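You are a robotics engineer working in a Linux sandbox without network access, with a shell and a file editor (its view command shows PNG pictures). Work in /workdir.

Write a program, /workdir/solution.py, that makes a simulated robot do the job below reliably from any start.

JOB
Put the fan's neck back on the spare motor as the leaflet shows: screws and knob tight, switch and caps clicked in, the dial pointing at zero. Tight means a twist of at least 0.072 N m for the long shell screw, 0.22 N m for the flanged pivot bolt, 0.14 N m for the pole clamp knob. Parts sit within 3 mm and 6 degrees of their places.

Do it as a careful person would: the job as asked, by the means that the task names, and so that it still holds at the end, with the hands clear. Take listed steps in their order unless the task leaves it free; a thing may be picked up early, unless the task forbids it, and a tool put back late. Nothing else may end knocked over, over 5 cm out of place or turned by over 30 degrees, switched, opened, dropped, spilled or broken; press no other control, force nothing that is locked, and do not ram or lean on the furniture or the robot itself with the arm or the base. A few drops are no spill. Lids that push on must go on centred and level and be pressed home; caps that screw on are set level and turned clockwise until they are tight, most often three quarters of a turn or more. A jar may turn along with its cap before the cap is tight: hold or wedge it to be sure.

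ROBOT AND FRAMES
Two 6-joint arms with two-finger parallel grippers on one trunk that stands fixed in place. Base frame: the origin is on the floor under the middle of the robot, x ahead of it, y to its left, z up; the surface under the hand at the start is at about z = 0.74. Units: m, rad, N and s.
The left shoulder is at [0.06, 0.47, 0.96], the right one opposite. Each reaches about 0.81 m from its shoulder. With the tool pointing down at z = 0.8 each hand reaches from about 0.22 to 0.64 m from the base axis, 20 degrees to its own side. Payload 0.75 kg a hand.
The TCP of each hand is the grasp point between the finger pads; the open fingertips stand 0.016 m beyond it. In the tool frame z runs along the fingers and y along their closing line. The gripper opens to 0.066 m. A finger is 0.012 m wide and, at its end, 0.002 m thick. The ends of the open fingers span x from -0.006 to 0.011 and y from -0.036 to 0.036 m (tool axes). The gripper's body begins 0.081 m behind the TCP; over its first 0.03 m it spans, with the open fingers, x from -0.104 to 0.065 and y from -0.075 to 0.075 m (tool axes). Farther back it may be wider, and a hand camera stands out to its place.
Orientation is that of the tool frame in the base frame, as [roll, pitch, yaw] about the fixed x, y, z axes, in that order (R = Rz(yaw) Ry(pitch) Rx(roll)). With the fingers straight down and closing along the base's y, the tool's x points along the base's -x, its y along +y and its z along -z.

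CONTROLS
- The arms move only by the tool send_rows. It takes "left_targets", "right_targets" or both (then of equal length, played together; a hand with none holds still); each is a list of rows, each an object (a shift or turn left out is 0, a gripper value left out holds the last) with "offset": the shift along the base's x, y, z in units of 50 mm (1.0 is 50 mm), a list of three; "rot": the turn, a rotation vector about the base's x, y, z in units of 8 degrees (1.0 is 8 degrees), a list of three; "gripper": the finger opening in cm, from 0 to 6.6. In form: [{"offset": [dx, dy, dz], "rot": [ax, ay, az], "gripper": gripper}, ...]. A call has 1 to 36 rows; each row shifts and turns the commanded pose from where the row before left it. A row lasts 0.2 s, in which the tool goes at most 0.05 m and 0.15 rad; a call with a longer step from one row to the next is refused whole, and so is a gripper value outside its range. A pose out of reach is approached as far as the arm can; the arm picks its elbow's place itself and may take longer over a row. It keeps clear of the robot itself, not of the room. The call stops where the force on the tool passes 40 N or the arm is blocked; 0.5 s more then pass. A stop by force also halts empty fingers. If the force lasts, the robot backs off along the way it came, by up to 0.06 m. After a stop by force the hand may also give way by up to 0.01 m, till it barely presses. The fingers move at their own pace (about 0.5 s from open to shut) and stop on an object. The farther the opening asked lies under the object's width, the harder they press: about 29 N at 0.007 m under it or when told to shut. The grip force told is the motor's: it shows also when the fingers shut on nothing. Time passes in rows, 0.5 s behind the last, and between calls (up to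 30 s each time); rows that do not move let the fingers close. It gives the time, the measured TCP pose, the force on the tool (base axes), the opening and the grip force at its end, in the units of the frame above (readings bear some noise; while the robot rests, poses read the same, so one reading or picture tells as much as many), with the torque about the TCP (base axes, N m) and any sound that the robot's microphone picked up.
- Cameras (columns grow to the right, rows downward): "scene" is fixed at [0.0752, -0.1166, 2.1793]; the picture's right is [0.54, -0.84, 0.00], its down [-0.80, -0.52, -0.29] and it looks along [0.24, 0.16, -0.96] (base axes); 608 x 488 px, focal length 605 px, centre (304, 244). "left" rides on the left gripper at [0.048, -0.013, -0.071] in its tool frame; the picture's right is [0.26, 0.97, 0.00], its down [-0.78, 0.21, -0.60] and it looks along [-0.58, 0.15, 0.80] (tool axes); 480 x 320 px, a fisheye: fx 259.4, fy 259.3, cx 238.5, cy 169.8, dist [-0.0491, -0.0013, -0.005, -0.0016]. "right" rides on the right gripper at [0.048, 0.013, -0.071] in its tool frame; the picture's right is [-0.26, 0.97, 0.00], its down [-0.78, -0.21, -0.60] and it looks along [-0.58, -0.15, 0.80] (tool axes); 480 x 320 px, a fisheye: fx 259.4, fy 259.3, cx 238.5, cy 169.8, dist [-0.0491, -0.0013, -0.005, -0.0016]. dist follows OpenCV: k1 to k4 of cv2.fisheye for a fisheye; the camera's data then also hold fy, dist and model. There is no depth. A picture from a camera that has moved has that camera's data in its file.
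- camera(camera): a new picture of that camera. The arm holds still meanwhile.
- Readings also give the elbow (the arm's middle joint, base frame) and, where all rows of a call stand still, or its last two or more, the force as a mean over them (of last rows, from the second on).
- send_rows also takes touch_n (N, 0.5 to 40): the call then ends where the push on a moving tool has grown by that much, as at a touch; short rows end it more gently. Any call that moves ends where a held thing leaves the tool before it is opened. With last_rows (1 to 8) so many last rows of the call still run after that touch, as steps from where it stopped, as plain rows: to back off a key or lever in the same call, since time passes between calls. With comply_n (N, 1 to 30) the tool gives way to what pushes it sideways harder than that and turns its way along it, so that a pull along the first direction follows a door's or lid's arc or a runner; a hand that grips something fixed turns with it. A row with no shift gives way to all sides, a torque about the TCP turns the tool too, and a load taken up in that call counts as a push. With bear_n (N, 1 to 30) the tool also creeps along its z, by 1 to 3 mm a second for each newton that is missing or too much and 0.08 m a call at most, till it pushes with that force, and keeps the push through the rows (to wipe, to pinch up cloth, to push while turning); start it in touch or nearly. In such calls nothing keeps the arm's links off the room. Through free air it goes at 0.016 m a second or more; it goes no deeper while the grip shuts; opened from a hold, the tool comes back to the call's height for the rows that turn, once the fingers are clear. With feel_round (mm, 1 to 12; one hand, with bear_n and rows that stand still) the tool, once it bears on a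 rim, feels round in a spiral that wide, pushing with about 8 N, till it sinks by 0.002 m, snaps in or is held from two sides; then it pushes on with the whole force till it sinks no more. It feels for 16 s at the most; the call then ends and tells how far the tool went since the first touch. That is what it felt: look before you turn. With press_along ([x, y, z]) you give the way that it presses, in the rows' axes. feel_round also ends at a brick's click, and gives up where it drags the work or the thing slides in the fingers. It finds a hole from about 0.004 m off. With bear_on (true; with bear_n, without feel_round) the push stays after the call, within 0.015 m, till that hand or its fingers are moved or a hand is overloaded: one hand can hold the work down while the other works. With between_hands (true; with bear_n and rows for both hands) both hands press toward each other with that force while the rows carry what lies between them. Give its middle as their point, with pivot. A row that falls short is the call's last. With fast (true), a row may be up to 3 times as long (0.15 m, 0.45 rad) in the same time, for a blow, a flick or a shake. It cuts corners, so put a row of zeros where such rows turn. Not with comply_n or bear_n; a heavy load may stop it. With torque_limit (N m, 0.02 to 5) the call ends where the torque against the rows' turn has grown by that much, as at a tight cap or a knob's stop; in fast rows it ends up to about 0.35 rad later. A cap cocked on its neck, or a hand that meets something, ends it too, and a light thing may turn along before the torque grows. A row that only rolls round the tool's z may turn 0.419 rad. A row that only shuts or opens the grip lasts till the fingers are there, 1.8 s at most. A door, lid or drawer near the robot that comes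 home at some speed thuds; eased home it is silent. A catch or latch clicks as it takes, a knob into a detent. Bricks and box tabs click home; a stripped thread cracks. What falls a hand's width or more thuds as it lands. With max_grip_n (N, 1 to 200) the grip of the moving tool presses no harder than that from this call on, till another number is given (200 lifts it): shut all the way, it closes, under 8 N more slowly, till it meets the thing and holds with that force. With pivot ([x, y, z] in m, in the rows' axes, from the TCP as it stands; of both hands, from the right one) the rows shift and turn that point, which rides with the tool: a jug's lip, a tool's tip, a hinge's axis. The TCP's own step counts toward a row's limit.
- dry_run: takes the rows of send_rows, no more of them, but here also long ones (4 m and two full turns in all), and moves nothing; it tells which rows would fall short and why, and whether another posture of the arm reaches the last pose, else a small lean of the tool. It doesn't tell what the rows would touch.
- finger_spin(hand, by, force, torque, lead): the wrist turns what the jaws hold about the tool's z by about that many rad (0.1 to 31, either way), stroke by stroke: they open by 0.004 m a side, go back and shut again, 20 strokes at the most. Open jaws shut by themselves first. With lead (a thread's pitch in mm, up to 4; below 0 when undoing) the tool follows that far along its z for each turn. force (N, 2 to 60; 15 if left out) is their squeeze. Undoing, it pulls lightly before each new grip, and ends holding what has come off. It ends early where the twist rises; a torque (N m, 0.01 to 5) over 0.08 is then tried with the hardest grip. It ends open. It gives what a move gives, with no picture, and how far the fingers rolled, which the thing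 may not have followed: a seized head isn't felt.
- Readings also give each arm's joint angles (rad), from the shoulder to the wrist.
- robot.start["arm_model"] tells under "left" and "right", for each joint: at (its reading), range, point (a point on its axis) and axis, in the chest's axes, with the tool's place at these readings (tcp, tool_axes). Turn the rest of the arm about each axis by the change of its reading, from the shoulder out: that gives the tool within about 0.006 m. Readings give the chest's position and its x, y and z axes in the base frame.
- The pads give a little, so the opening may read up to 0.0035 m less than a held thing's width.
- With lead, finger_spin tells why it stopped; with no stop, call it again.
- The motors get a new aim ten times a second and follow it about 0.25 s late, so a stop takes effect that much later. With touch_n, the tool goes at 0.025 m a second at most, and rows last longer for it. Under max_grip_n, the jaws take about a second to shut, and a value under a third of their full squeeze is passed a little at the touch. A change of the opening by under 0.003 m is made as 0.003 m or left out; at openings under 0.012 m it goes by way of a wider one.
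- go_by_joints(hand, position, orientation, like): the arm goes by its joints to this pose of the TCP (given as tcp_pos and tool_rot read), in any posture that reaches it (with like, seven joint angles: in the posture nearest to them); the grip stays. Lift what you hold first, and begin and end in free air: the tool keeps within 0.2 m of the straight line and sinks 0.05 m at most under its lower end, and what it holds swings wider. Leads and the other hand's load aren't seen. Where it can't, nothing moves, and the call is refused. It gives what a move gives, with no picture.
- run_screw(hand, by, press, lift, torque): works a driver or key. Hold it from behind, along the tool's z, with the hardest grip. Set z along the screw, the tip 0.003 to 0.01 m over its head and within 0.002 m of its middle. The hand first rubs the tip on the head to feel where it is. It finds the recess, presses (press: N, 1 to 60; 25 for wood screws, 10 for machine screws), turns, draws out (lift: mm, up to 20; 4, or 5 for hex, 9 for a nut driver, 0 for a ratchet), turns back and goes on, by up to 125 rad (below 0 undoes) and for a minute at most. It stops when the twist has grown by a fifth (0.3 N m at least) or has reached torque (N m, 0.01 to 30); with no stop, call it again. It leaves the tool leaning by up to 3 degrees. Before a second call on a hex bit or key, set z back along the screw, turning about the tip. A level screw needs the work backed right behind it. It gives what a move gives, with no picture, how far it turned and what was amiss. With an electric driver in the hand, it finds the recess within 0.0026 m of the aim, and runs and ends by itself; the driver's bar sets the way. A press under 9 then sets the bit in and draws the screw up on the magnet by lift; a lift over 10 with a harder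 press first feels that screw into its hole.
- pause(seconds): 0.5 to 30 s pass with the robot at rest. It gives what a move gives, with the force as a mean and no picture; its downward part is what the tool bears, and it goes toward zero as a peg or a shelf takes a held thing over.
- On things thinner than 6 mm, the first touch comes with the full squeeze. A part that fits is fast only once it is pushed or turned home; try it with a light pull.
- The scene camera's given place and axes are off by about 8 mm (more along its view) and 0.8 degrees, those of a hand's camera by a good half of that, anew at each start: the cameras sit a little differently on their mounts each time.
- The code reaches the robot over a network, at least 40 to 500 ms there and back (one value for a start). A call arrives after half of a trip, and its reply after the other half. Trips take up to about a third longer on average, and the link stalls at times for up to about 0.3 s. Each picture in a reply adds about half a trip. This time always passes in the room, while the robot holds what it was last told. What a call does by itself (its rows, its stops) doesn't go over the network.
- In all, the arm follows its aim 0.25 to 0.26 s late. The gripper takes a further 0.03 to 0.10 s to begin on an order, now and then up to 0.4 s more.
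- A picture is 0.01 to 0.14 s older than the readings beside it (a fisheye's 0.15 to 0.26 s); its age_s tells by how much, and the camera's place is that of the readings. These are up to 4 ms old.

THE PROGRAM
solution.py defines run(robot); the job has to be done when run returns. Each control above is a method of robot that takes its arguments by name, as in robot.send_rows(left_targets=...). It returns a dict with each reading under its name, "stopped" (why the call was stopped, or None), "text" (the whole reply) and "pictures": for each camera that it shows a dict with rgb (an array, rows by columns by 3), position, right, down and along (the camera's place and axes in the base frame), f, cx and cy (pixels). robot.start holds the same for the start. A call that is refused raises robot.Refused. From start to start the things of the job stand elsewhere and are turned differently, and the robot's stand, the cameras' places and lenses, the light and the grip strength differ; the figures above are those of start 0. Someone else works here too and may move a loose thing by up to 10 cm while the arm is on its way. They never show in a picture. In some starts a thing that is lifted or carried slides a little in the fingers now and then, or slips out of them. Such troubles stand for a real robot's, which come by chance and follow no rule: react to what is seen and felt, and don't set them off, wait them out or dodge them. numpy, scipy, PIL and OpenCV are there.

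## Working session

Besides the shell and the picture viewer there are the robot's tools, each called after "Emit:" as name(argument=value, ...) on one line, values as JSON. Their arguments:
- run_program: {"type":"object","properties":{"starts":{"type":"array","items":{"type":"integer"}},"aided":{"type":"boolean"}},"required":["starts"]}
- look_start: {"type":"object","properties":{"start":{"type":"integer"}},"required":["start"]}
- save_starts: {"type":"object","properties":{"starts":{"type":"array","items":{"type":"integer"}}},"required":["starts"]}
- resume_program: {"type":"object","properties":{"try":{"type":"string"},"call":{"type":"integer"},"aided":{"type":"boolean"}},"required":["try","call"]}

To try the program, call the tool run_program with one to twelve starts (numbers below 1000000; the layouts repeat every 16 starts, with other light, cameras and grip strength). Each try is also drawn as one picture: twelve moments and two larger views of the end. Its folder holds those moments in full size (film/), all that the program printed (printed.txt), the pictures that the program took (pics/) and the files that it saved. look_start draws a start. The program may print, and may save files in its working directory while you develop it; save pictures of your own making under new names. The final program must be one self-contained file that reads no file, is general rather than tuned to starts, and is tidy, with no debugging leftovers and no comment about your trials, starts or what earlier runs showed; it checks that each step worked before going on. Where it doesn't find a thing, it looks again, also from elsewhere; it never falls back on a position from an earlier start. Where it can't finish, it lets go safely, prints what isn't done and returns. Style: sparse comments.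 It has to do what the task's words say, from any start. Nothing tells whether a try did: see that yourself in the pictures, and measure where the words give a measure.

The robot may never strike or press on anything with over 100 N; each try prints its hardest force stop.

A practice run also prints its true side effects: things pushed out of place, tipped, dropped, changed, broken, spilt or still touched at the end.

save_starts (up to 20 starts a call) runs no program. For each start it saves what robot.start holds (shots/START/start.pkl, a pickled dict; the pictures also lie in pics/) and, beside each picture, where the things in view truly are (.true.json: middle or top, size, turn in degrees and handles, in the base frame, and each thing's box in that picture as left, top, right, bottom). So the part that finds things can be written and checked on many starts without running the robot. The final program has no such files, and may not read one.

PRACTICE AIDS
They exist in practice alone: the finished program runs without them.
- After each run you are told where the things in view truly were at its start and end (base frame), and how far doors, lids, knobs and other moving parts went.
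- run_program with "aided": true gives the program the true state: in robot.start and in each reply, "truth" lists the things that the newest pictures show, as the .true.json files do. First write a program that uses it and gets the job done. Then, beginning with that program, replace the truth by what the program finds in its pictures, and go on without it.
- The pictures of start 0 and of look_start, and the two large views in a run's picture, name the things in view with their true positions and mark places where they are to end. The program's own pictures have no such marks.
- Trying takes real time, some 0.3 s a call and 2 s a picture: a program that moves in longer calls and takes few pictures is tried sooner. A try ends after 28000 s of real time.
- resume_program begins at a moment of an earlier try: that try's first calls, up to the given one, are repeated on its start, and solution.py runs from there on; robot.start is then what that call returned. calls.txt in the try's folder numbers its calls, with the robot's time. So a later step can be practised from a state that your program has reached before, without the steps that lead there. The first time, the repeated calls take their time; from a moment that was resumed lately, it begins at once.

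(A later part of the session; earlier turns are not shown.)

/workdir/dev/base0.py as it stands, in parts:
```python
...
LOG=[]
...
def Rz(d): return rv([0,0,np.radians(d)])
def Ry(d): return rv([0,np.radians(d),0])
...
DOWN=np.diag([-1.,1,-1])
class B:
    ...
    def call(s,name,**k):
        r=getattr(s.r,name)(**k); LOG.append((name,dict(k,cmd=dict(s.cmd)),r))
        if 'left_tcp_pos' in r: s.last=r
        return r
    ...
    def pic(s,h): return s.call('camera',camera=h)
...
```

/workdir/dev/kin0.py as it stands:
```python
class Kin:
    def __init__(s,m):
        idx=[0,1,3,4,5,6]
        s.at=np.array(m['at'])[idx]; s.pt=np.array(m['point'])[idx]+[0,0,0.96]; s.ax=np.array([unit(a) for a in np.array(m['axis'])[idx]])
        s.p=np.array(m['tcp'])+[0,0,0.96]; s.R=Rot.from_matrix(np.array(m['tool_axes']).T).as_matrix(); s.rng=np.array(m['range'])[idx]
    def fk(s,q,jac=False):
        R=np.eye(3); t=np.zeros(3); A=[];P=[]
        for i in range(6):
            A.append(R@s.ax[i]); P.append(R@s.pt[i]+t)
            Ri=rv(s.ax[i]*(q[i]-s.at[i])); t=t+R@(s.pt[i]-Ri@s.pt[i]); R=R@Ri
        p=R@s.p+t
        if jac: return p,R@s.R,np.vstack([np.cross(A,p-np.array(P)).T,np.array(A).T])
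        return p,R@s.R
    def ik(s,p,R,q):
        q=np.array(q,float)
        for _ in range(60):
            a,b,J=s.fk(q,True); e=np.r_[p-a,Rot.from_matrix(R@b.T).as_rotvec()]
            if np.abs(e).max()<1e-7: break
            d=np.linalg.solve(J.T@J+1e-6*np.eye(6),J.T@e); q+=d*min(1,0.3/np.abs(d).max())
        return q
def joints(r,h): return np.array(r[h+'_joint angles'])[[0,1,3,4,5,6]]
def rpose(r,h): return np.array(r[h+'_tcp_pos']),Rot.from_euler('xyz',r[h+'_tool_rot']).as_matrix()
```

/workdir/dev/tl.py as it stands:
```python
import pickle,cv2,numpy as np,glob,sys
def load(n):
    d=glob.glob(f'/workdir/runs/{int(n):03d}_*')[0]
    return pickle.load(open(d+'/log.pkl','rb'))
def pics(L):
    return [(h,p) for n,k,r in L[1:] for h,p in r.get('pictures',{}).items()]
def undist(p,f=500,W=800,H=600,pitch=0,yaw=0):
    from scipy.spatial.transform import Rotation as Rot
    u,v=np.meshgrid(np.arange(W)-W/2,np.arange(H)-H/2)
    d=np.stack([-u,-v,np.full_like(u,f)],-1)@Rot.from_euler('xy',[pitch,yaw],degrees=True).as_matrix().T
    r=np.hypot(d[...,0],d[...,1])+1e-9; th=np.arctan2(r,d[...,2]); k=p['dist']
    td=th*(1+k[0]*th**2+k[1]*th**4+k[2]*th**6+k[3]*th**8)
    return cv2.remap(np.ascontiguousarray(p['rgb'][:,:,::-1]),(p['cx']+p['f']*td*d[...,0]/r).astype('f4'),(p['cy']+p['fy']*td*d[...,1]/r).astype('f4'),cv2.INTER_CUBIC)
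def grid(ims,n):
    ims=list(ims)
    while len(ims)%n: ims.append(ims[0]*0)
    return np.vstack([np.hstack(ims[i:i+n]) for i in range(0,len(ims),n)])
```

```bash
cd /workdir/dev; cat > a2.py <<'EOF'
exec(open('base0.py').read()); exec(open('kin0.py').read())
np.set_printoptions(linewidth=200,suppress=True,precision=1)
for st in (0,16):
    L=pickle.load(open(f'../runs/004_start{st}/log.pkl','rb'))
    h='right';K=Kin(L[0][2]['arm_model'][h])
    S=[(n,k,r) for n,k,r in L[3:50]]
    off=np.mean([rpose(r,h)[0]-k['cmd'][h][0] for n,k,r in S],0)
    for n,k,r in S[:46 if st==0 else 12]:
        q=K.ik(*rpose(r,h),joints(r,h)); qc=K.ik(k['cmd'][h][0]+off,k['cmd'][h][1],q)
        J=K.fk(q,True)[2]; tau=J.T@np.r_[r[h+'_contact_force'],r[h+'_ft_torque']]
        print(n[:5],joints(r,h)*1000,'ik-q',(q-joints(r,h))*1000,'lag',(qc-q)*1000,'tau',np.round(tau*10,0))
EOF
python3 a2.py
```

```text
send_ [ 932.  466.  981.   44. 1662.  909.] ik-q [-0.4  0.4 -0.1  0.8 -2.2 -0.6] lag [  1.  -24.4  15.6   1.8  -6.1   8. ] tau [ -6. -10. -46.  -3. -37.   0.]
send_ [ 932.  463.  988.   44. 1658.  913.] ik-q [ 0.2  0.1 -1.7  0.2  1.7  0.8] lag [  2.7 -23.6   8.9   4.3  -4.    4.2] tau [ -4.  -2. -44.  -2. -41.  -0.]
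send_ [ 937.  463.  986.   44. 1667.  918.] ik-q [-0.3 -1.7  1.1 -0.  -1.5  0.5] lag [  0.5 -24.4   6.7   6.3  -7.9   1.2] tau [-1. 24. 11. -1. -5. -0.]
send_ [ 939.  461.  983.   44. 1672.  922.] ik-q [-0.5  0.3  0.4  0.9 -0.9 -1.3] lag [  1.  -26.9   8.9   7.1 -11.5   0.7] tau [-4. 29. 13. -3. -6.  0.]
send_ [ 941.  456.  983.   51. 1672.  923.] ik-q [-0.7  0.6 -0.5 -0.2  0.2  0.4] lag [  1.5 -24.8   8.4   3.  -10.7  -0.3] tau [ -6.  16. -10.  -4. -17.  -0.]
send_ [ 942.  456.  983.   51. 1674.  927.] ik-q [ 0.3 -1.1 -0.4 -0.3 -0.3 -1.5] lag [  1.7 -25.5   6.8   4.9 -10.3  -0.8] tau [ -3.  28.   8.  -3. -10.   0.]
pause [ 942.  454.  981.   51. 1674.  927.] ik-q [ 0.4  0.7 -0.4  0.3  1.1 -1.3] lag [  1.7 -25.3   8.8   4.3 -11.6  -1. ] tau [ -4.  23.   6.  -3. -10.  -1.]
pause [ 942.  452.  979.   51. 1674.  927.] ik-q [ 1.1  1.2 -0.2 -0.1  1.6 -0.5] lag [  0.9 -23.8  10.7   4.7 -12.2  -1.8] tau [  3.  16.  -3.   0. -14.   0.]
send_ [ 935.  452.  983.   49. 1665.  918.] ik-q [-0.4  0.3 -1.6  0.9 -0.5 -0.6] lag [ -2.  -10.3  15.2  -3.2 -10.8  -1. ] tau [ -1. -13. -36.   2. -25.  -0.]
send_ [ 925.  452.  991.   37. 1658.  915.] ik-q [-1.   1.4 -1.3 -0.2  1.1 -0.3] lag [ -2.8   1.4  13.8   0.8 -15.1  -6.6] tau [ -0. -21. -22.   2.  -7.   0.]
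send_ [ 918.  457.  997.   37. 1653.  908.] ik-q [-0.4 -0.2 -0.2 -1.  -1.2 -1. ] lag [ -2.1   4.3  10.2  -2.9 -12.7  -3. ] tau [ 3.  9. 29.  2. 20. -0.]
send_ [ 908.  461.  997.   31. 1648.  897.] ik-q [-0.3  1.  -0.5  0.5  0.5 -0.6] lag [  2.1   5.5  13.9  -3.  -14.2   3.5] tau [-3. -8.  7. -1. 10. -0.]
send_ [ 908.  466. 1002.   26. 1642.  895.] ik-q [-1.1  0.3 -1.5  0.8  0.9 -0.1] lag [ -2.8   7.7  13.3  -2.9 -13.5   0.8] tau [  4. -16. -11.   3.   1.   0.]
send_ [ 902.  471. 1005.   17. 1639.  894.] ik-q [-0.4  1.  -1.3  1.2  1.  -1.3] lag [ -3.2   8.4  13.5   1.1 -15.4  -1.1] tau [  2. -19. -14.   2.  -0.   0.]
send_ [ 901.  475. 1005.   17. 1635.  894.] ik-q [-1.  -0.1 -2.   1.2  2.8 -1. ] lag [ -3.8   8.1  15.6  -0.8 -15.2  -3.1] tau [  3. -16. -11.   2.   1.   0.]
send_ [ 897.  476. 1009.   17. 1632.  890.] ik-q [-0.4 -0.2  1.5 -0.8 -1.6  0.3] lag [-2.6  9.7  9.5 -0.6 -9.7 -2.1] tau [  2. -18. -11.   2.   2.  -0.]
send_ [ 892.  480. 1009.   16. 1630.  887.] ik-q [ 0.4  0.2  0.3  0.6  0.1 -0.8] lag [ -0.7   7.9  12.   -2.9 -11.3   0.4] tau [  1. -17. -10.   2.   2.   0.]
send_ [ 876.  501. 1012.    2. 1623.  880.] ik-q [ 1.4 -0.7  1.6 -0.9 -1.6  0.3] lag [ -1.6   5.9  17.   -0.5 -16.1  -5.3] tau [  0. -20. -13.   2.   1.   0.]
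pause [ 876.  503. 1012.    2. 1621.  878.] ik-q [ 0.3  0.3  0.7 -0.6  1.1  1.2] lag [ -0.5   3.   17.9  -0.8 -16.9  -4.1] tau [  2. -15.  -9.   2.   2.  -0.]
pause [ 876.  504. 1014.    2. 1621.  878.] ik-q [ 0.5 -0.2  0.2 -0.6 -0.9  1.4] lag [ -0.7   2.5  16.4  -0.8 -14.9  -4.4] tau [ -3. -16.  -7.  -0.   4.  -0.]
send_ [ 817.  550. 1073.  -44. 1559.  834.] ik-q [-0.6  1.1 -1.   0.8  0.9 -1.3] lag [ 3.  21.1 -9.2 -4.5 -2.7  1.1] tau [  1. -19. -13.   1.   0.   0.]
send_ [ 878.  525. 1035.   -5. 1611.  871.] ik-q [ 0.8  1.8 -3.1 -0.7  1.8  0.2] lag [ -3.1 -20.5  -1.3   6.3  -7.6   3.9] tau [-1. 21.  6. -1. -8. -0.]
pause [ 878.  525. 1031.   -5. 1614.  871.] ik-q [ 0.1 -0.8  0.2  0.5  0.6 -1.5] lag [ -2.3 -18.   -0.5   5.1  -9.4   5.6] tau [-6. 22.  6. -4. -8. -0.]
pause [ 878.  524. 1030.   -5. 1614.  871.] ik-q [ 0.4  0.4 -3.1  1.1  2.6 -0.2] lag [ -2.6 -18.1   3.8   4.5 -11.4   4.3] tau [-2. 21.  5. -2. -8. -0.]
send_ [ 932.  466.  991.   42. 1663.  916.] ik-q [ 0.3 -0.2  1.3 -0.7 -0.3 -0.4] lag [  0.3 -23.8   4.3   5.3  -8.9   0.8] tau [ -1.  25.   6.  -2. -10.   0.]
send_ [ 876.  496. 1025.    3. 1616.  874.] ik-q [ 0.6  1.4 -3.6 -0.3  1.8  1.4] lag [ -0.9   8.9   9.2  -2.1 -12.5  -0.4] tau [ -3. -19. -13.  -0.   1.   0.]
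pause [ 876.  496. 1026.    3. 1614.  874.] ik-q [-0.1 -0.8  2.1 -0.3 -0.7  0.6] lag [-0.1 11.1  2.5 -2.1 -8.1  0.4] tau [  0. -18. -13.   1.  -0.   0.]
pause [ 876.  497. 1028.    2. 1614.  874.] ik-q [-0.1  0.2  0.2  1.   0.1  0.7] lag [-0.1  9.1  2.5 -2.4 -8.8  0.3] tau [  1. -16.  -8.   1.   3.   0.]
send_ [ 817.  562. 1049.  -42. 1571.  831.] ik-q [-0.8  2.9 -3.2  0.3  2.5  0.9] lag [  3.2   7.3  16.9  -6.  -16.4   2. ] tau [ -1. -17. -11.  -0.   1.   0.]
send_ [ 819.  564. 1052.  -45. 1569.  831.] ik-q [-1.3  1.4 -2.7  1.2  2.6 -0.4] lag [  2.8   5.4  12.8  -2.9 -13.5   4.1] tau [  1. -12.   3.   1.  10.  -0.]
send_ [ 819.  565. 1054.  -45. 1567.  831.] ik-q [-1.3 -0.5  2.2  1.2 -1.3 -0.1] lag [ 0.5  9.   7.1 -4.9 -9.5  2.1] tau [ -0. -10.   4.   1.   9.   0.]
send_ [ 819.  565. 1056.  -45. 1567.  831.] ik-q [-0.4  0.3 -0.3 -0.8 -0.7  0.8] lag [ -1.4   9.6   8.3  -3.8 -11.    0.4] tau [  3. -17. -14.   1.  -2.  -0.]
send_ [ 819.  565. 1061.  -45. 1564.  829.] ik-q [-0.8 -0.3  2.4 -0.1 -2.8  0.6] lag [-2.2 11.5  1.2 -5.5 -6.8  1.8] tau [  7. -14.  -8.   4.   1.   0.]
send_ [ 876.  881.  272.   -5. 1984.  871.] ik-q [ 0.2  5.1 -7.  -0.4  4.4  0.6] lag [ -0.2 -30.2  72.6   6.1 -39.7   3.9] tau [ 2. -1. 11.  0. 20.  0.]
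send_ [ 883.  503.  988.  -30. 1644.  915.] ik-q [ 0.8  0.4 -1.3 -0.1  0.3 -1.5] lag [  4.4 -29.   27.8  -5.5 -21.    7.7] tau [  3.  -7. -48.   2. -41.  -0.]
send_ [ 883.  518. 1023.   28. 1634.  827.] ik-q [ 1.1  0.8  0.3 -0.9 -0.5 -0.2] lag [ 1.4  4.5 17.3  6.  -7.7 -1. ] tau [ -3. -15. -10.  -2.  -3.   0.]
send_ [ 908.  508. 1018.  -17. 1660.  883.] ik-q [-0.5 -0.7 -0.2 -0.7 -1.6 -0.3] lag [  0.7 -27.8   4.8  -6.   -8.1   6.8] tau [  1.  29.   7.   1. -12.  -0.]
send_ [ 855.  506. 1016.  -30. 1621.  887.] ik-q [ 0.2 -0.7  0.9  1.1 -1.2 -1.1] lag [  2.3 -20.4   2.2   1.4 -12.    8. ] tau [ -4.  13.  -7.  -1. -12.  -0.]
send_ [ 887.  506. 1037.   31. 1635.  876.] ik-q [ 0.  -0.1  0.2  0.3  0.7  0.9] lag [-0.8  6.5  3.8  5.4 -1.4  0.4] tau [  4. -20. -21.   1. -10.   0.]
send_ [ 892.  506. 1019.   17. 1620.  859.] ik-q [ 0.9  0.4 -0.6 -0.1  0.1  1.4] lag [ -0.  -20.5   2.1   0.4 -20.3  -3.9] tau [-1. 25. 12.  1. -2. -0.]
send_ [ 878.  539. 1038.  -10. 1625.  859.] ik-q [-0.6  1.5 -1.2  0.7  0.6  1. ] lag [ -2.9   6.5  17.9  -1.  -13.7   4. ] tau [  0. -18. -10.   1.   0.  -0.]
send_ [ 881.  515. 1025.   26. 1595.  873.] ik-q [ 0.7 -1.3 -0.6 -0.1  0.8  0.3] lag [  2.6 -23.2   0.1   4.4 -11.9   3.3] tau [ -0.  14.  -9.  -1. -14.   0.]
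send_ [ 838.  525. 1044.  -16. 1635.  840.] ik-q [-0.2 -0.5  0.5  1.9 -0.3 -0.7] lag [ 0.4 14.3  4.3 -5.4 -0.4  2.2] tau [  2. -13.  -9.   1.  -2.  -0.]
send_ [ 860.  503. 1019.   19. 1604.  829.] ik-q [ 0.7  1.1 -1.7  1.2  1.4  0.3] lag [  0.1 -24.8   2.1   3.2 -15.2   1.2] tau [ -3.  19.  -2.  -2. -11.   0.]
send_ [ 864.  497. 1011.   10. 1599.  878.] ik-q [-0.4 -0.3 -0.7  0.5 -0.7 -1.4] lag [  3.5 -25.6   2.6  -3.5 -13.2   9.2] tau [-6. 23.  5. -1. -7. -0.]
send_ [ 853.  531. 1018.  -31. 1620.  913.] ik-q [ 0.2  1.5 -3.4 -1.9  0.5 -1. ] lag [ -4.6   0.6  28.1   3.6 -19.2   3.8] tau [  5. -17. -11.   3.  -2.  -0.]
send_ [ 937.  466.  979.   40. 1672.  916.] ik-q [-0.  -0.5  1.   0.1 -0.2  0.4] lag [ -4.2 -26.1  18.6   6.3 -17.5  -0.4] tau [ -0. -12. -55.  -0. -43.   0.]
send_ [ 937.  463.  984.   42. 1672.  918.] ik-q [-0.1  1.5 -2.7  0.4  1.2  0.7] lag [ -1.9 -27.7  15.9   5.7 -17.   -1. ] tau [ 3. 21.  6. -0. -8. -0.]
send_ [ 937.  463.  984.   45. 1672.  920.] ik-q [ 0.4 -0.8  0.1  0.2  0.3 -0.5] lag [ -0.  -28.   11.8   4.7 -14.2  -0.2] tau [ -1.  20.  -3.  -1. -16.   0.]
send_ [ 941.  463.  977.   45. 1679.  923.] ik-q [-0.4 -0.8  0.8  0.2 -0.5 -0. ] lag [ -0.9 -30.4  16.6   6.5 -18.4  -2. ] tau [-2. 27. 11. -3. -7. -0.]
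send_ [ 941.  459.  977.   45. 1682.  925.] ik-q [ 0.8 -0.1  0.8  0.1 -0.4  1.3] lag [  0.2 -29.7  15.2   8.3 -19.7  -3.7] tau [ -0.  26.   5.  -1. -12.   0.]
send_ [ 944.  452.  976.   47. 1679.  929.] ik-q [ 0.2  0.7 -0.7  0.2  0.3 -1.9] lag [  0.  -26.1  16.4   8.1 -15.4  -2.9] tau [ -9.  -4. -38.  -4. -32.   0.]
pause [ 944.  450.  977.   47. 1679.  929.] ik-q [-0.1  1.2 -0.2  1.4 -1.3 -2.1] lag [  0.3 -24.5  14.8   6.8 -13.8  -2.7] tau [  3.   1. -33.   1. -31.  -0.]
pause [ 944.  449.  977.   49. 1677.  929.] ik-q [ 0.5  2.3 -3.  -0.6  3.4 -1.3] lag [ -0.3 -24.6  17.7   6.8 -16.5  -3.4] tau [ -6.   4. -27.  -3. -27.   0.]
send_ [ 937.  449.  977.   49. 1676.  920.] ik-q [ 0.5 -0.3  1.2 -1.8 -1.8  2.3] lag [ -4.7  -9.4  20.4  -0.8 -20.   -6.2] tau [ -2.  -8. -17.   1. -10.   0.]
send_ [ 923.  449.  990.   40. 1660.  908.] ik-q [ 0.7 -0.  -0.2 -0.1 -1.8  0.7] lag [ -2.3   3.1  15.7  -2.5 -13.6  -0.8] tau [  9. -21. -20.   5.  -5.   0.]
send_ [ 920.  450.  997.   31. 1653.  902.] ik-q [-1.3  0.4 -0.3  0.8 -0.5 -0.5] lag [ -3.1   8.2  12.1   1.  -12.8   2.2] tau [ -2. -20. -13.   1.   1.  -0.]
send_ [ 911.  456. 1002.   31. 1646.  901.] ik-q [-0.4 -0.9  0.1  1.2 -0.8 -0.8] lag [ -0.7   9.9  10.1  -3.9 -10.4  -0.6] tau [ -2. -21. -17.  -0.  -2.   0.]
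```

```bash
cd /workdir
cat > dev/col0.py <<'EOF'
CAM={'left':np.array([0.048,-0.013,-0.071]),'right':np.array([0.048,0.013,-0.071])}
def gpts():
    P=[]
    for z,w,x in ((0.016,0.036,0.01),(-0.02,0.05,0.015),(-0.05,0.07,0.02)):
        P+=[(a*x,b*w,z) for a in(-1,1) for b in(-1,1)]
    P+=[(x,y,z) for x in(-0.104,-0.06,-0.02,0.02,0.065) for y in(-0.075,-0.04,0,0.04,0.075) for z in(-0.081,-0.111)]
    P+=[(0.06,y,-0.06) for y in (-0.025,0,0.025)]
    P+=[(x,y,z) for x in(-0.13,-0.09,-0.045,0,0.04) for y in(-0.04,0,0.04) for z in(-0.14,-0.18)]
    return np.array(P)
GP=gpts()
def clear(p,R,sh):
    X=GP@R.T+p; Y=X-[sh[0],sh[1],0]
    d=X[:,2].min()-0.785
    for lo,hi in (((0.55,0.05,0.7),(0.72,0.22,0.88)),((0.33,0.09,0.7),(0.56,0.19,0.815)),((0.50,-0.245,0.7),(0.54,-0.21,0.952)),((0.62,-0.03,0.7),(0.66,0.06,0.83)),((0.62,0.25,0.7),(0.9,0.75,1.0))):
        d=min(d,np.linalg.norm(np.maximum(0,np.maximum(lo-Y,Y-hi)),axis=1).min()-0.02)
    return d
class J:
    def __init__(s,b,h,sh):
        s.b=b;s.h=h;s.K=Kin(b.r.start['arm_model'][h]);s.q=s.K.ik(*b.cmd[h],joints(b.last,h));s.sh=sh
    def solve(s,p,R):
        S=s.K.pt[1]; w=p-0.2*R[:,2]-S
        if not 0.2<np.linalg.norm(w)<0.595: return None
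        az=np.arctan2(w[1],w[0])*s.K.ax[0][2]
        best=None
        for q6 in (-2,0,2):
            q=s.K.ik(p,R,[az,0.6,1.1,0,1.4,q6])
            a,b=s.K.fk(q)
            if np.linalg.norm(a-p)<1e-4 and np.abs(b-R).max()<1e-3 and (q>s.K.rng[:,0]+0.06).all() and (q<s.K.rng[:,1]-0.06).all() and q[4]>0.25 and abs(q[3])<1.5: return q
    def rows(s,qs,g=None):
        rows=[]
        for q in qs:
            p,R=s.K.fk(q); p0,R0=s.b.cmd[s.h]
            rows.append({'offset':list((p-p0)/0.05),'rot':list(np.degrees(Rot.from_matrix(R@R0.T).as_rotvec())/8)}); s.b.cmd[s.h]=(p,R); s.q=q
            if g is not None: rows[-1]['gripper']=g
        return rows
    def send(s,qs,g=None,**k):
        while len(qs):
            r=s.b.call('send_rows',**{s.h+'_targets':s.rows(qs[:36],g)},**k); qs=qs[36:]
            LOG[-1][1]['q']=(s.h,s.q.copy())
            if r['stopped'] or 'out of reach' in r['text']: print('STOP',r['stopped'],[l for l in r['text'].split('\n') if 'reach' in l])
        return r
    def line(s,a,b):
        n=1
        while True:
            qs=[a+(b-a)*i/n for i in range(n+1)]; F=[s.K.fk(q) for q in qs]
            if all(np.linalg.norm(F[i+1][0]-F[i][0])<0.047 and Rot.from_matrix(F[i+1][1]@F[i][1].T).magnitude()<0.145 for i in range(n)): return qs[1:]
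            n+=1+n//5
    def up(s,q,k):
        q=q.copy(); q[1]-=k; q[4]=min(q[4]+k,2.1); return q
    def go(s,q,g=None):
        for k in (0,0.1,0.2,0.3,0.45):
            W=[s.q,s.up(s.q,k),s.up(q,k),q] if k else [s.q,q]
            qs=sum([s.line(W[i],W[i+1]) for i in range(len(W)-1)],[])
            if min(clear(*s.K.fk(x),s.sh) for x in qs)>0:
                s.send(qs+[q,q],g); return True
        return False
    def view(s,T,az,el,d,lean=25):
        R=Rz(az)@Ry(-(90-el-lean))@DOWN
        dirn=Rz(az)@np.array([np.cos(np.radians(el)),0,-np.sin(np.radians(el))])
        for dd in (d,d+0.02,d+0.04,d+0.07):
            p=np.array(T)-dirn*dd-R@(CAM[s.h]*[1,0,1])
            if clear(p,R,s.sh)>0.002:
                q=s.solve(p,R)
                if q is not None: return q
    def tour(s,V):
        V=[(n,q) for n,q in V if q is not None]
        print(s.h,len(V))
        while V:
            i=int(np.argmin([np.abs((q-s.q)*[2,2,2,1,1,1]).max() for n,q in V])); n,q=V.pop(i)
            if s.go(q): s.b.pic(s.h); LOG[-1][1]['tag']=n
EOF
cat > dev/e3.py <<'EOF'
def main(b):
    t0=time.time()
    T={t['name']:np.array(t['centre']) for t in b.r.start['truth']}
    sh=T['yellow cross screwdriver']-[0.519,-0.225,0.848]; sh[2]=0
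    l=J(b,'left',sh); r=J(b,'right',sh)
    r.go(r.solve(np.array([0.3,-0.45,1.0]),DOWN))
    for i in range(8): r.send([r.q])
    for i in range(8): r.send([r.q+np.array([0.001,0,0,0,0,0])*j for j in (1,2,3,4)])
    V=[]
    for n,p in [('post',sh+[0.525,0.14,0.79]),('block',sh+[0.45,0.14,0.77]),('saddle',sh+[0.36,0.14,0.78])]+[(n,T[n]) for n in ('lower neck shell','upper neck shell','black pole sleeve','rotary speed switch','flanged pivot bolt')]:
        for az,el in ((-30,88),(-30,55),(-100,62),(50,62),(-170,70),(110,75)):
            V.append(((n,az,el),l.view(p,az,el,0.13)))
    l.tour(V)
    l.go(l.solve(np.array([0.3,0.45,1.0]),DOWN))
    V=[]
    for n,p in [('rack',sh+[0.555,-0.07,0.77]),('rails',sh+[0.345,0.01,0.745]),('handle',sh+[0.519,-0.229,0.9]),('stand',sh+[0.519,-0.225,0.8])]+[(n,T[n]) for n in ('toothed tilt ring','black capacitor','red fibre washer','grey pivot cap','pointer dial','rubber cord bush','pole clamp knob','orange terminal block')]:
        for az,el in ((40,88),(45,45),(110,62),(-40,62)):
            V.append(((n,az,el),r.view(p,az,el,0.13)))
    r.tour(V)
    print('real',time.time()-t0)
EOF
cat dev/base0.py dev/kin0.py dev/col0.py dev/e3.py > solution.py
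```

```text
(no output)
```

Emit:
run_program(starts=[0,11,7], aided=true)

```text
start 0: the program ran to its end; ended at 169 s after 140 calls; force stops 0; side effects: none; picture: runs/005_start0/film.png
truly, at the start (base frame, m): toothed tilt ring middle [0.458, -0.153, 0.744], turned -11.0 degrees; lower neck shell middle [0.422, 0.265, 0.757], turned -178.0 degrees; black capacitor middle [0.443, -0.033, 0.755], turned 148.0 degrees; orange terminal block middle [0.651, -0.176, 0.752], turned 129.0 degrees; black pole sleeve middle [0.282, 0.139, 0.756], turned 0.0 degrees; upper neck shell middle [0.369, 0.482, 0.758], turned 23.0 degrees; red fibre washer middle [0.306, -0.096, 0.742], turned -71.0 degrees; rotary speed switch middle [0.507, 0.049, 0.754], turned -71.0 degrees; flanged pivot bolt middle [0.441, 0.069, 0.747], turned 49.0 degrees; grey pivot cap middle [0.361, -0.178, 0.747], turned -90.0 degrees; pointer dial middle [0.364, -0.094, 0.751], turned -29.0 degrees; rubber cord bush middle [0.26, -0.222, 0.749], turned -77.0 degrees; pole clamp knob middle [0.555, -0.134, 0.769], turned -90.0 degrees; yellow cross screwdriver middle [0.519, -0.225, 0.848], turned 83.0 degrees
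truly, at the end (base frame, m): toothed tilt ring middle [0.458, -0.153, 0.744], turned -11.0 degrees; lower neck shell middle [0.422, 0.265, 0.757], turned -178.0 degrees; black capacitor middle [0.443, -0.033, 0.755], turned 148.0 degrees; orange terminal block middle [0.651, -0.176, 0.752], turned 129.0 degrees; black pole sleeve middle [0.282, 0.139, 0.756], turned 0.0 degrees; upper neck shell middle [0.369, 0.482, 0.758], turned 23.0 degrees; red fibre washer middle [0.306, -0.096, 0.742], turned -71.0 degrees; rotary speed switch middle [0.507, 0.049, 0.754], turned -71.0 degrees; long shell screw middle [0.555, -0.042, 0.766], turned -90.0 degrees; long shell screw middle [0.555, -0.07, 0.766], turned -90.0 degrees; flanged pivot bolt middle [0.441, 0.069, 0.747], turned 49.0 degrees; grey pivot cap middle [0.361, -0.178, 0.747], turned -90.0 degrees; pointer dial middle [0.364, -0.094, 0.751], turned -29.0 degrees; rubber cord bush middle [0.26, -0.222, 0.749], turned -77.0 degrees; pole clamp knob middle [0.555, -0.134, 0.769], turned -90.0 degrees; yellow cross screwdriver middle [0.519, -0.225, 0.848], turned 83.0 degrees
left 35
right 27
real 107.2331612110138

start 11: the program ran to its end; ended at 139 s after 102 calls; force stops 0; side effects: none; picture: runs/005_start11/film.png
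truly, at the start (base frame, m): toothed tilt ring middle [0.48, -0.148, 0.744], turned 77.0 degrees; lower neck shell middle [0.579, 0.463, 0.757], turned 180.0 degrees; black capacitor middle [0.44, 0.468, 0.755], turned -3.0 degrees; orange terminal block middle [0.471, 0.213, 0.752], turned -41.0 degrees; black pole sleeve middle [0.334, -0.083, 0.756], turned 46.0 degrees; upper neck shell middle [0.424, 0.646, 0.758], turned 12.0 degrees; red fibre washer middle [0.352, -0.013, 0.742], turned -76.0 degrees; rotary speed switch middle [0.478, 0.143, 0.754], turned 128.0 degrees; flanged pivot bolt middle [0.305, 0.044, 0.747], turned 63.0 degrees; grey pivot cap middle [0.276, 0.044, 0.747], turned -110.0 degrees; pointer dial middle [0.473, 0.058, 0.751], turned 1.0 degrees; rubber cord bush middle [0.347, 0.178, 0.755], turned -87.0 degrees; pole clamp knob middle [0.467, -0.021, 0.753], turned -137.0 degrees; yellow cross screwdriver middle [0.519, -0.075, 0.848], turned 83.0 degrees
truly, at the end (base frame, m): toothed tilt ring middle [0.48, -0.148, 0.744], turned 77.0 degrees; lower neck shell middle [0.579, 0.463, 0.757], turned 180.0 degrees; black capacitor middle [0.44, 0.468, 0.755], turned -3.0 degrees; orange terminal block middle [0.471, 0.213, 0.752], turned -41.0 degrees; black pole sleeve middle [0.334, -0.083, 0.756], turned 46.0 degrees; upper neck shell middle [0.424, 0.646, 0.758], turned 12.0 degrees; red fibre washer middle [0.352, -0.013, 0.742], turned -76.0 degrees; rotary speed switch middle [0.478, 0.143, 0.754], turned 128.0 degrees; long shell screw middle [0.555, 0.108, 0.766], turned -90.0 degrees; long shell screw middle [0.555, 0.08, 0.766], turned -90.0 degrees; flanged pivot bolt middle [0.305, 0.044, 0.747], turned 63.0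 degrees; grey pivot cap middle [0.276, 0.044, 0.747], turned -110.0 degrees; pointer dial middle [0.473, 0.058, 0.751], turned 1.0 degrees; rubber cord bush middle [0.347, 0.178, 0.755], turned -87.0 degrees; pole clamp knob middle [0.467, -0.021, 0.753], turned -137.0 degrees; yellow cross screwdriver middle [0.519, -0.075, 0.848], turned 83.0 degrees
left 30
right 12
real 82.98327493667603

start 7: the program ran to its end; ended at 189 s after 126 calls; force stops 0; side effects: none; picture: runs/005_start7/film.png
truly, at the start (base frame, m): toothed tilt ring middle [0.298, 0.03, 0.744], turned -64.0 degrees; lower neck shell middle [0.412, 0.389, 0.757], turned 90.0 degrees; black capacitor middle [0.454, -0.03, 0.755], turned -50.0 degrees; orange terminal block middle [0.441, 0.087, 0.752], turned 76.0 degrees; black pole sleeve middle [0.396, 0.021, 0.756], turned 86.0 degrees; upper neck shell middle [0.439, 0.626, 0.758], turned -145.0 degrees; red fibre washer middle [0.271, -0.096, 0.742], turned -62.0 degrees; rotary speed switch middle [0.518, 0.112, 0.754], turned 90.0 degrees; long shell screw middle [0.555, 0.058, 0.766], turned -90.0 degrees; long shell screw middle [0.555, 0.03, 0.766], turned -90.0 degrees; flanged pivot bolt middle [0.408, 0.101, 0.755], turned -7.0 degrees; grey pivot cap middle [0.361, -0.043, 0.747], turned -80.0 degrees; pointer dial middle [0.458, -0.167, 0.751], turned 1.0 degrees; rubber cord bush middle [0.289, 0.131, 0.749], turned -165.0 degrees; pole clamp knob middle [0.644, -0.033, 0.753], turned 115.0 degrees; yellow cross screwdriver middle [0.519, -0.125, 0.848], turned 83.0 degrees
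truly, at the end (base frame, m): toothed tilt ring middle [0.298, 0.03, 0.744], turned -64.0 degrees; lower neck shell middle [0.412, 0.389, 0.757], turned 90.0 degrees; black capacitor middle [0.454, -0.03, 0.755], turned -50.0 degrees; orange terminal block middle [0.441, 0.087, 0.752], turned 76.0 degrees; black pole sleeve middle [0.396, 0.021, 0.756], turned 86.0 degrees; upper neck shell middle [0.439, 0.626, 0.758], turned -145.0 degrees; red fibre washer middle [0.271, -0.096, 0.742], turned -62.0 degrees; rotary speed switch middle [0.518, 0.112, 0.754], turned 90.0 degrees; long shell screw middle [0.555, 0.058, 0.766], turned -90.0 degrees; long shell screw middle [0.555, 0.03, 0.766], turned -90.0 degrees; flanged pivot bolt middle [0.408, 0.101, 0.755], turned -7.0 degrees; grey pivot cap middle [0.361, -0.043, 0.747], turned -80.0 degrees; pointer dial middle [0.458, -0.167, 0.751], turned 1.0 degrees; rubber cord bush middle [0.289, 0.131, 0.749], turned -165.0 degrees; pole clamp knob middle [0.644, -0.033, 0.753], turned 115.0 degrees; yellow cross screwdriver middle [0.519, -0.125, 0.848], turned 83.0 degrees
left 36
right 19
real 108.93262577056885
```

```bash
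cd /workdir/dev; cat >> tl.py <<'EOF'
def ld(n,s): return pickle.load(open(f'/workdir/runs/{int(n):03d}_start{s}/log.pkl','rb'))
def tagged(L):
    out=[];last=L[0][2]
    for n,k,r in L[1:]:
        if 'clock' in r: last=r
        for h,p in r.get('pictures',{}).items():
            p=dict(p,tag=k.get('tag'),hand=h,read={a:b for a,b in last.items() if a!='pictures'},truth=r.get('truth')); out.append(p)
    return out
def lab(im,t):
    im=np.ascontiguousarray(im); cv2.putText(im,str(t),(3,14),0,0.5,(0,255,0),1); return im
def show(im,n='a'): cv2.imwrite(f'/workdir/v/{n}.png',im)
EOF
python3 -c "
from tl import *
for s in (0,11,7):
    L=ld(5,s); P=tagged(L); print(s,[(i,p['tag'][0].split()[-1][:4] if 'neck' not in p['tag'][0] else p['tag'][0][:3],*p['tag'][1:]) for i,p in enumerate(P)].__repr__().replace(' ','').replace(\"'\",''))
L=ld(5,0)
for n,k,r in L[1:18]: print(r['right_tcp_pos'],np.round((r['right_tcp_pos']-k['cmd']['right'][0])*1000,1))
P=tagged(L)
show(grid([lab(undist(p,600,640,520),(i,p['tag'])) for i,p in enumerate(P) if p['tag'][0] in('lower neck shell',)],3))
show(grid([lab(undist(p,600,640,520),(i,p['tag'])) for i,p in enumerate(P) if p['tag'][0] in('upper neck shell',)],3),'b')
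"
```

```text
0 [(0,slee,-30,88),(1,post,-30,55),(2,swit,-30,55),(3,low,-30,88),(4,sadd,-30,88),(5,bloc,-30,55),(6,sadd,-30,55),(7,slee,-30,55),(8,low,50,62),(9,sadd,50,62),(10,slee,50,62),(11,sadd,110,75),(12,slee,110,75),(13,bloc,110,75),(14,bolt,110,75),(15,bolt,50,62),(16,bloc,50,62),(17,low,110,75),(18,upp,110,75),(19,upp,50,62),(20,low,-30,55),(21,upp,-30,88),(22,upp,-30,55),(23,upp,-100,62),(24,upp,-170,70),(25,low,-170,70),(26,sadd,-170,70),(27,slee,-170,70),(28,bloc,-100,62),(29,bolt,-100,62),(30,sadd,-100,62),(31,slee,-100,62),(32,low,-100,62),(33,bloc,-170,70),(34,bolt,-170,70),(35,hand,45,45),(36,stan,45,45),(37,cap,110,62),(38,wash,110,62),(39,dial,110,62),(40,rail,110,62),(41,capa,110,62),(42,hand,110,62),(43,cap,40,88),(44,wash,40,88),(45,dial,40,88),(46,hand,-40,62),(47,stan,-40,62),(48,dial,-40,62),(49,wash,-40,62),(50,cap,-40,62),(51,bush,-40,62),(52,wash,45,45),(53,dial,45,45),(54,rail,45,45),(55,capa,45,45),(56,bush,40,88),(57,cap,45,45),(58,bush,110,62),(59,rail,-40,62),(60,capa,-40,62)]
11 [(0,bloc,50,62),(1,sadd,50,62),(2,bloc,110,75),(3,sadd,110,75),(4,bolt,110,75),(5,swit,110,75),(6,swit,50,62),(7,bolt,50,62),(8,bolt,-30,55),(9,swit,-30,55),(10,sadd,-30,88),(11,post,-30,55),(12,bloc,-30,55),(13,sadd,-30,55),(14,sadd,-100,62),(15,bloc,-100,62),(16,sadd,-170,70),(17,bloc,-170,70),(18,swit,-170,70),(19,bolt,-170,70),(20,bolt,-100,62),(21,bloc,-30,88),(22,bolt,-30,88),(23,slee,-30,55),(24,slee,-100,62),(25,upp,50,62),(26,upp,110,75),(27,upp,-170,70),(28,upp,-30,55),(29,upp,-100,62),(30,ring,45,45),(31,stan,45,45),(32,hand,45,45),(33,wash,110,62),(34,cap,110,62),(35,dial,45,45),(36,rail,45,45),(37,bush,45,45),(38,wash,-40,62),(39,cap,-40,62),(40,cap,45,45),(41,wash,45,45)]
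7 [(0,bloc,50,62),(1,bolt,50,62),(2,bloc,110,75),(3,bolt,110,75),(4,slee,110,75),(5,slee,50,62),(6,swit,50,62),(7,slee,-30,55),(8,swit,-30,55),(9,post,-30,55),(10,low,-30,88),(11,sadd,-30,88),(12,bolt,-30,55),(13,bloc,-30,55),(14,sadd,-30,55),(15,low,50,62),(16,low,110,75),(17,sadd,110,75),(18,sadd,50,62),(19,bloc,-30,88),(20,slee,-100,62),(21,bolt,-100,62),(22,bloc,-100,62),(23,sadd,-100,62),(24,low,-30,55),(25,upp,50,62),(26,upp,110,75),(27,upp,-170,70),(28,upp,-30,55),(29,upp,-100,62),(30,low,-100,62),(31,bloc,-170,70),(32,bolt,-170,70),(33,slee,-170,70),(34,sadd,-170,70),(35,low,-170,70),(36,hand,45,45),(37,stan,45,45),(38,capa,45,45),(39,cap,45,45),(40,ring,45,45),(41,wash,40,88),(42,bush,45,45),(43,rail,45,45),(44,bloc,45,45),(45,ring,110,62),(46,cap,110,62),(47,wash,110,62),(48,dial,45,45),(49,wash,45,45),(50,wash,-40,62),(51,cap,-40,62),(52,ring,-40,62),(53,stan,-40,62)]
[0.2985, -0.4497, 1.0027] [-1.5  0.3  2.7]
[0.2984, -0.4497, 1.0026] [-1.6  0.3  2.6]
[0.2983, -0.4498, 1.0025] [-1.7  0.2  2.5]
[0.2982, -0.4498, 1.0025] [-1.8  0.2  2.5]
[0.2982, -0.4498, 1.0024] [-1.8  0.2  2.4]
[0.2981, -0.4498, 1.0024] [-1.9  0.2  2.4]
[0.2981, -0.4498, 1.0023] [-1.9  0.2  2.3]
[0.298, -0.4498, 1.0023] [-2.   0.2  2.3]
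[0.298, -0.4498, 1.0023] [-2.   0.2  2.3]
[0.2981, -0.4499, 1.0023] [-1.8 -0.9  2.3]
[0.2987, -0.4498, 1.0022] [-1.1 -1.7  2.2]
[0.2987, -0.4487, 1.0023] [-1.  -1.6  2.3]
[0.2987, -0.4486, 1.0023] [-0.9 -2.4  2.3]
[0.2982, -0.4468, 1.0023] [-1.4 -1.6  2.3]
[0.2984, -0.4462, 1.0024] [-1.1 -2.   2.4]
[0.299, -0.4458, 1.0024] [-0.3 -2.5  2.4]
[0.2988, -0.4447, 1.0022] [-0.4 -2.4  2.2]
```

View /workdir/v/a.png

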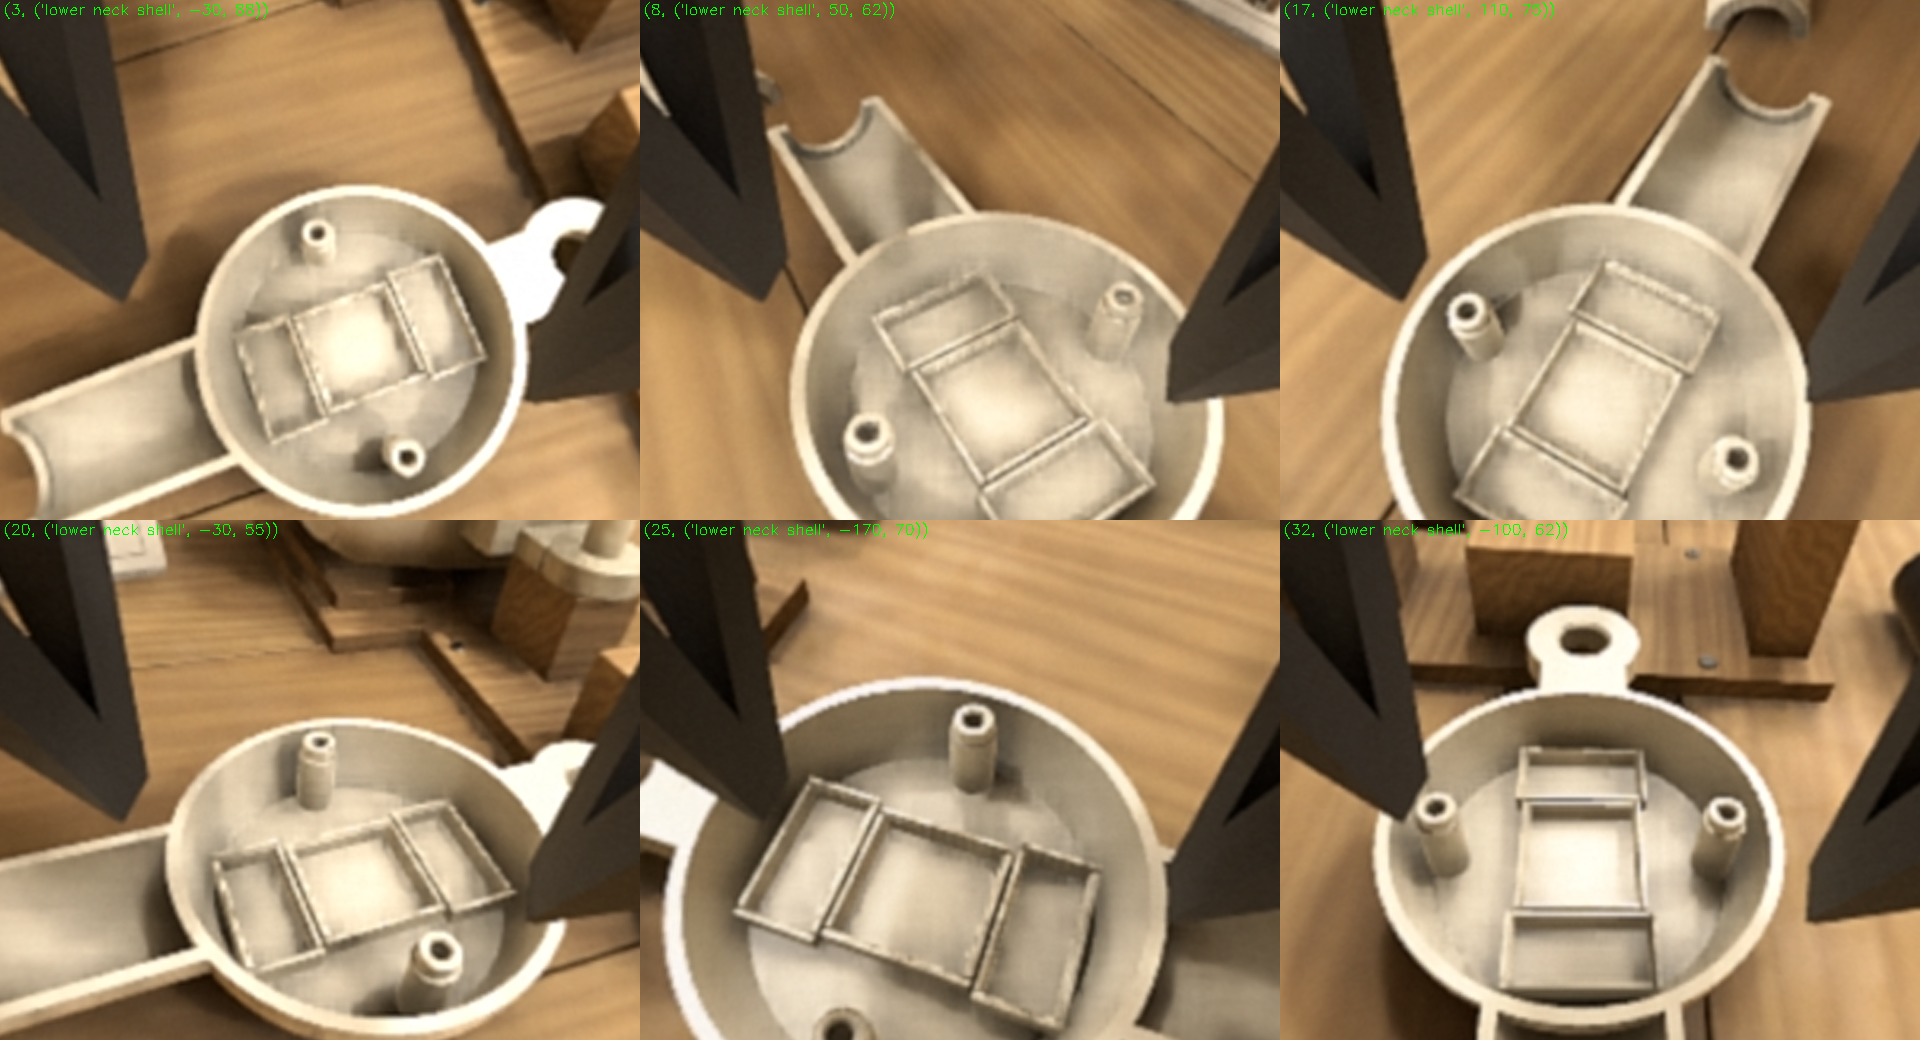

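View /workdir/v/b.png

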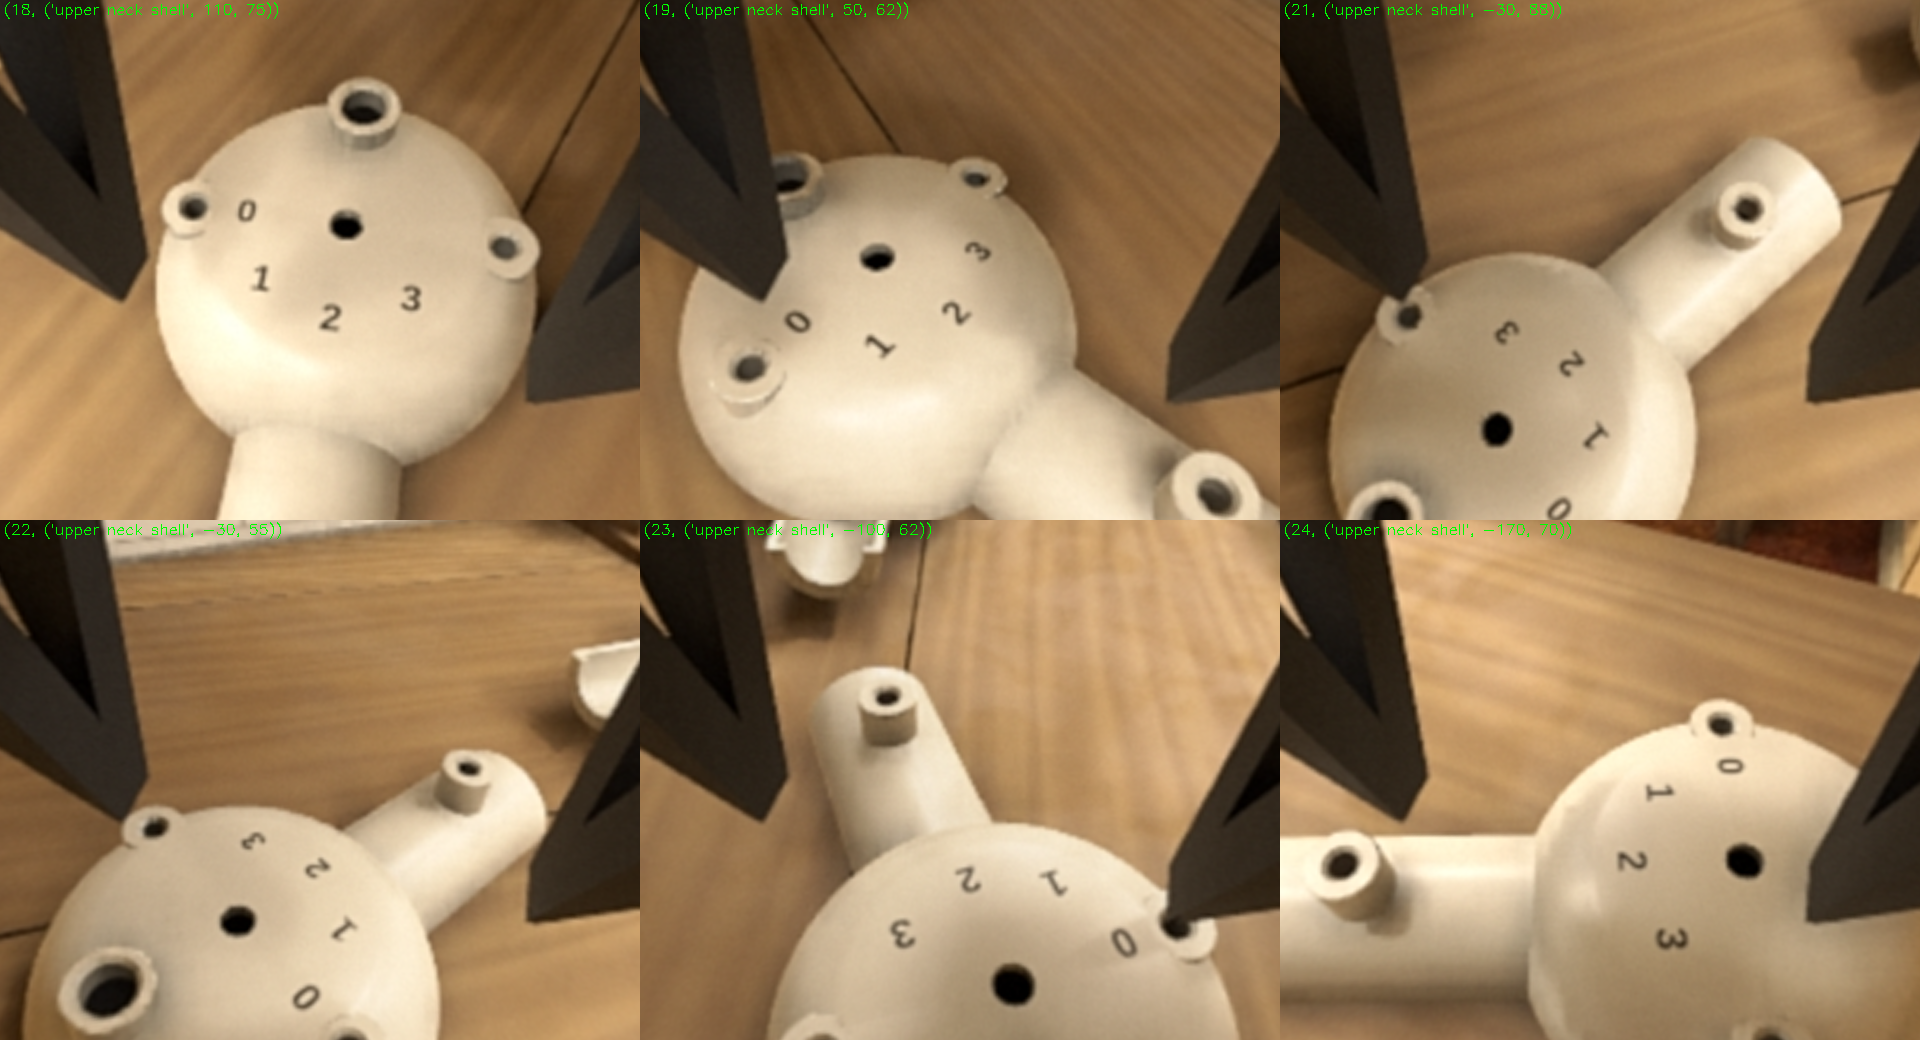

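```bash
cd /workdir/dev; cat >> tl.py <<'EOF'
def aim(p,X,f=1200,W=320,H=320):
    R=np.array([p['right'],p['down'],p['along']]); d=R@(np.array(X)-p['position']); d/=np.linalg.norm(d)
    return undist(p,f,W,H,-np.degrees(np.arcsin(d[1])),np.degrees(np.arctan2(d[0],d[2])))
EOF
python3 -c "
from tl import *
I=[]
for s,ids in ((0,[2,14,15,29,37,50,38,39,45,53,41,55,60,51,58,7]),(11,[5,6,9,18]),(7,[1,12,6,8,44,40,45,7,20,38])):
    L=ld(5,s); P=tagged(L); T={t['name']:t['centre'] for t in L[0][2]['truth']}
    I+=[lab(aim(P[i],T[P[i]['tag'][0]],650),(s,i)) for i in ids]
show(grid(I,6))
P=tagged(ld(5,0));Q=tagged(ld(5,11))
show(grid([lab(undist(p,380,640,460),p['tag']) for p in [P[1],P[16],P[9],Q[2],Q[11],P[36],P[35],P[54],Q[6]]],3),'b')
"
```

```text
(no output)
```

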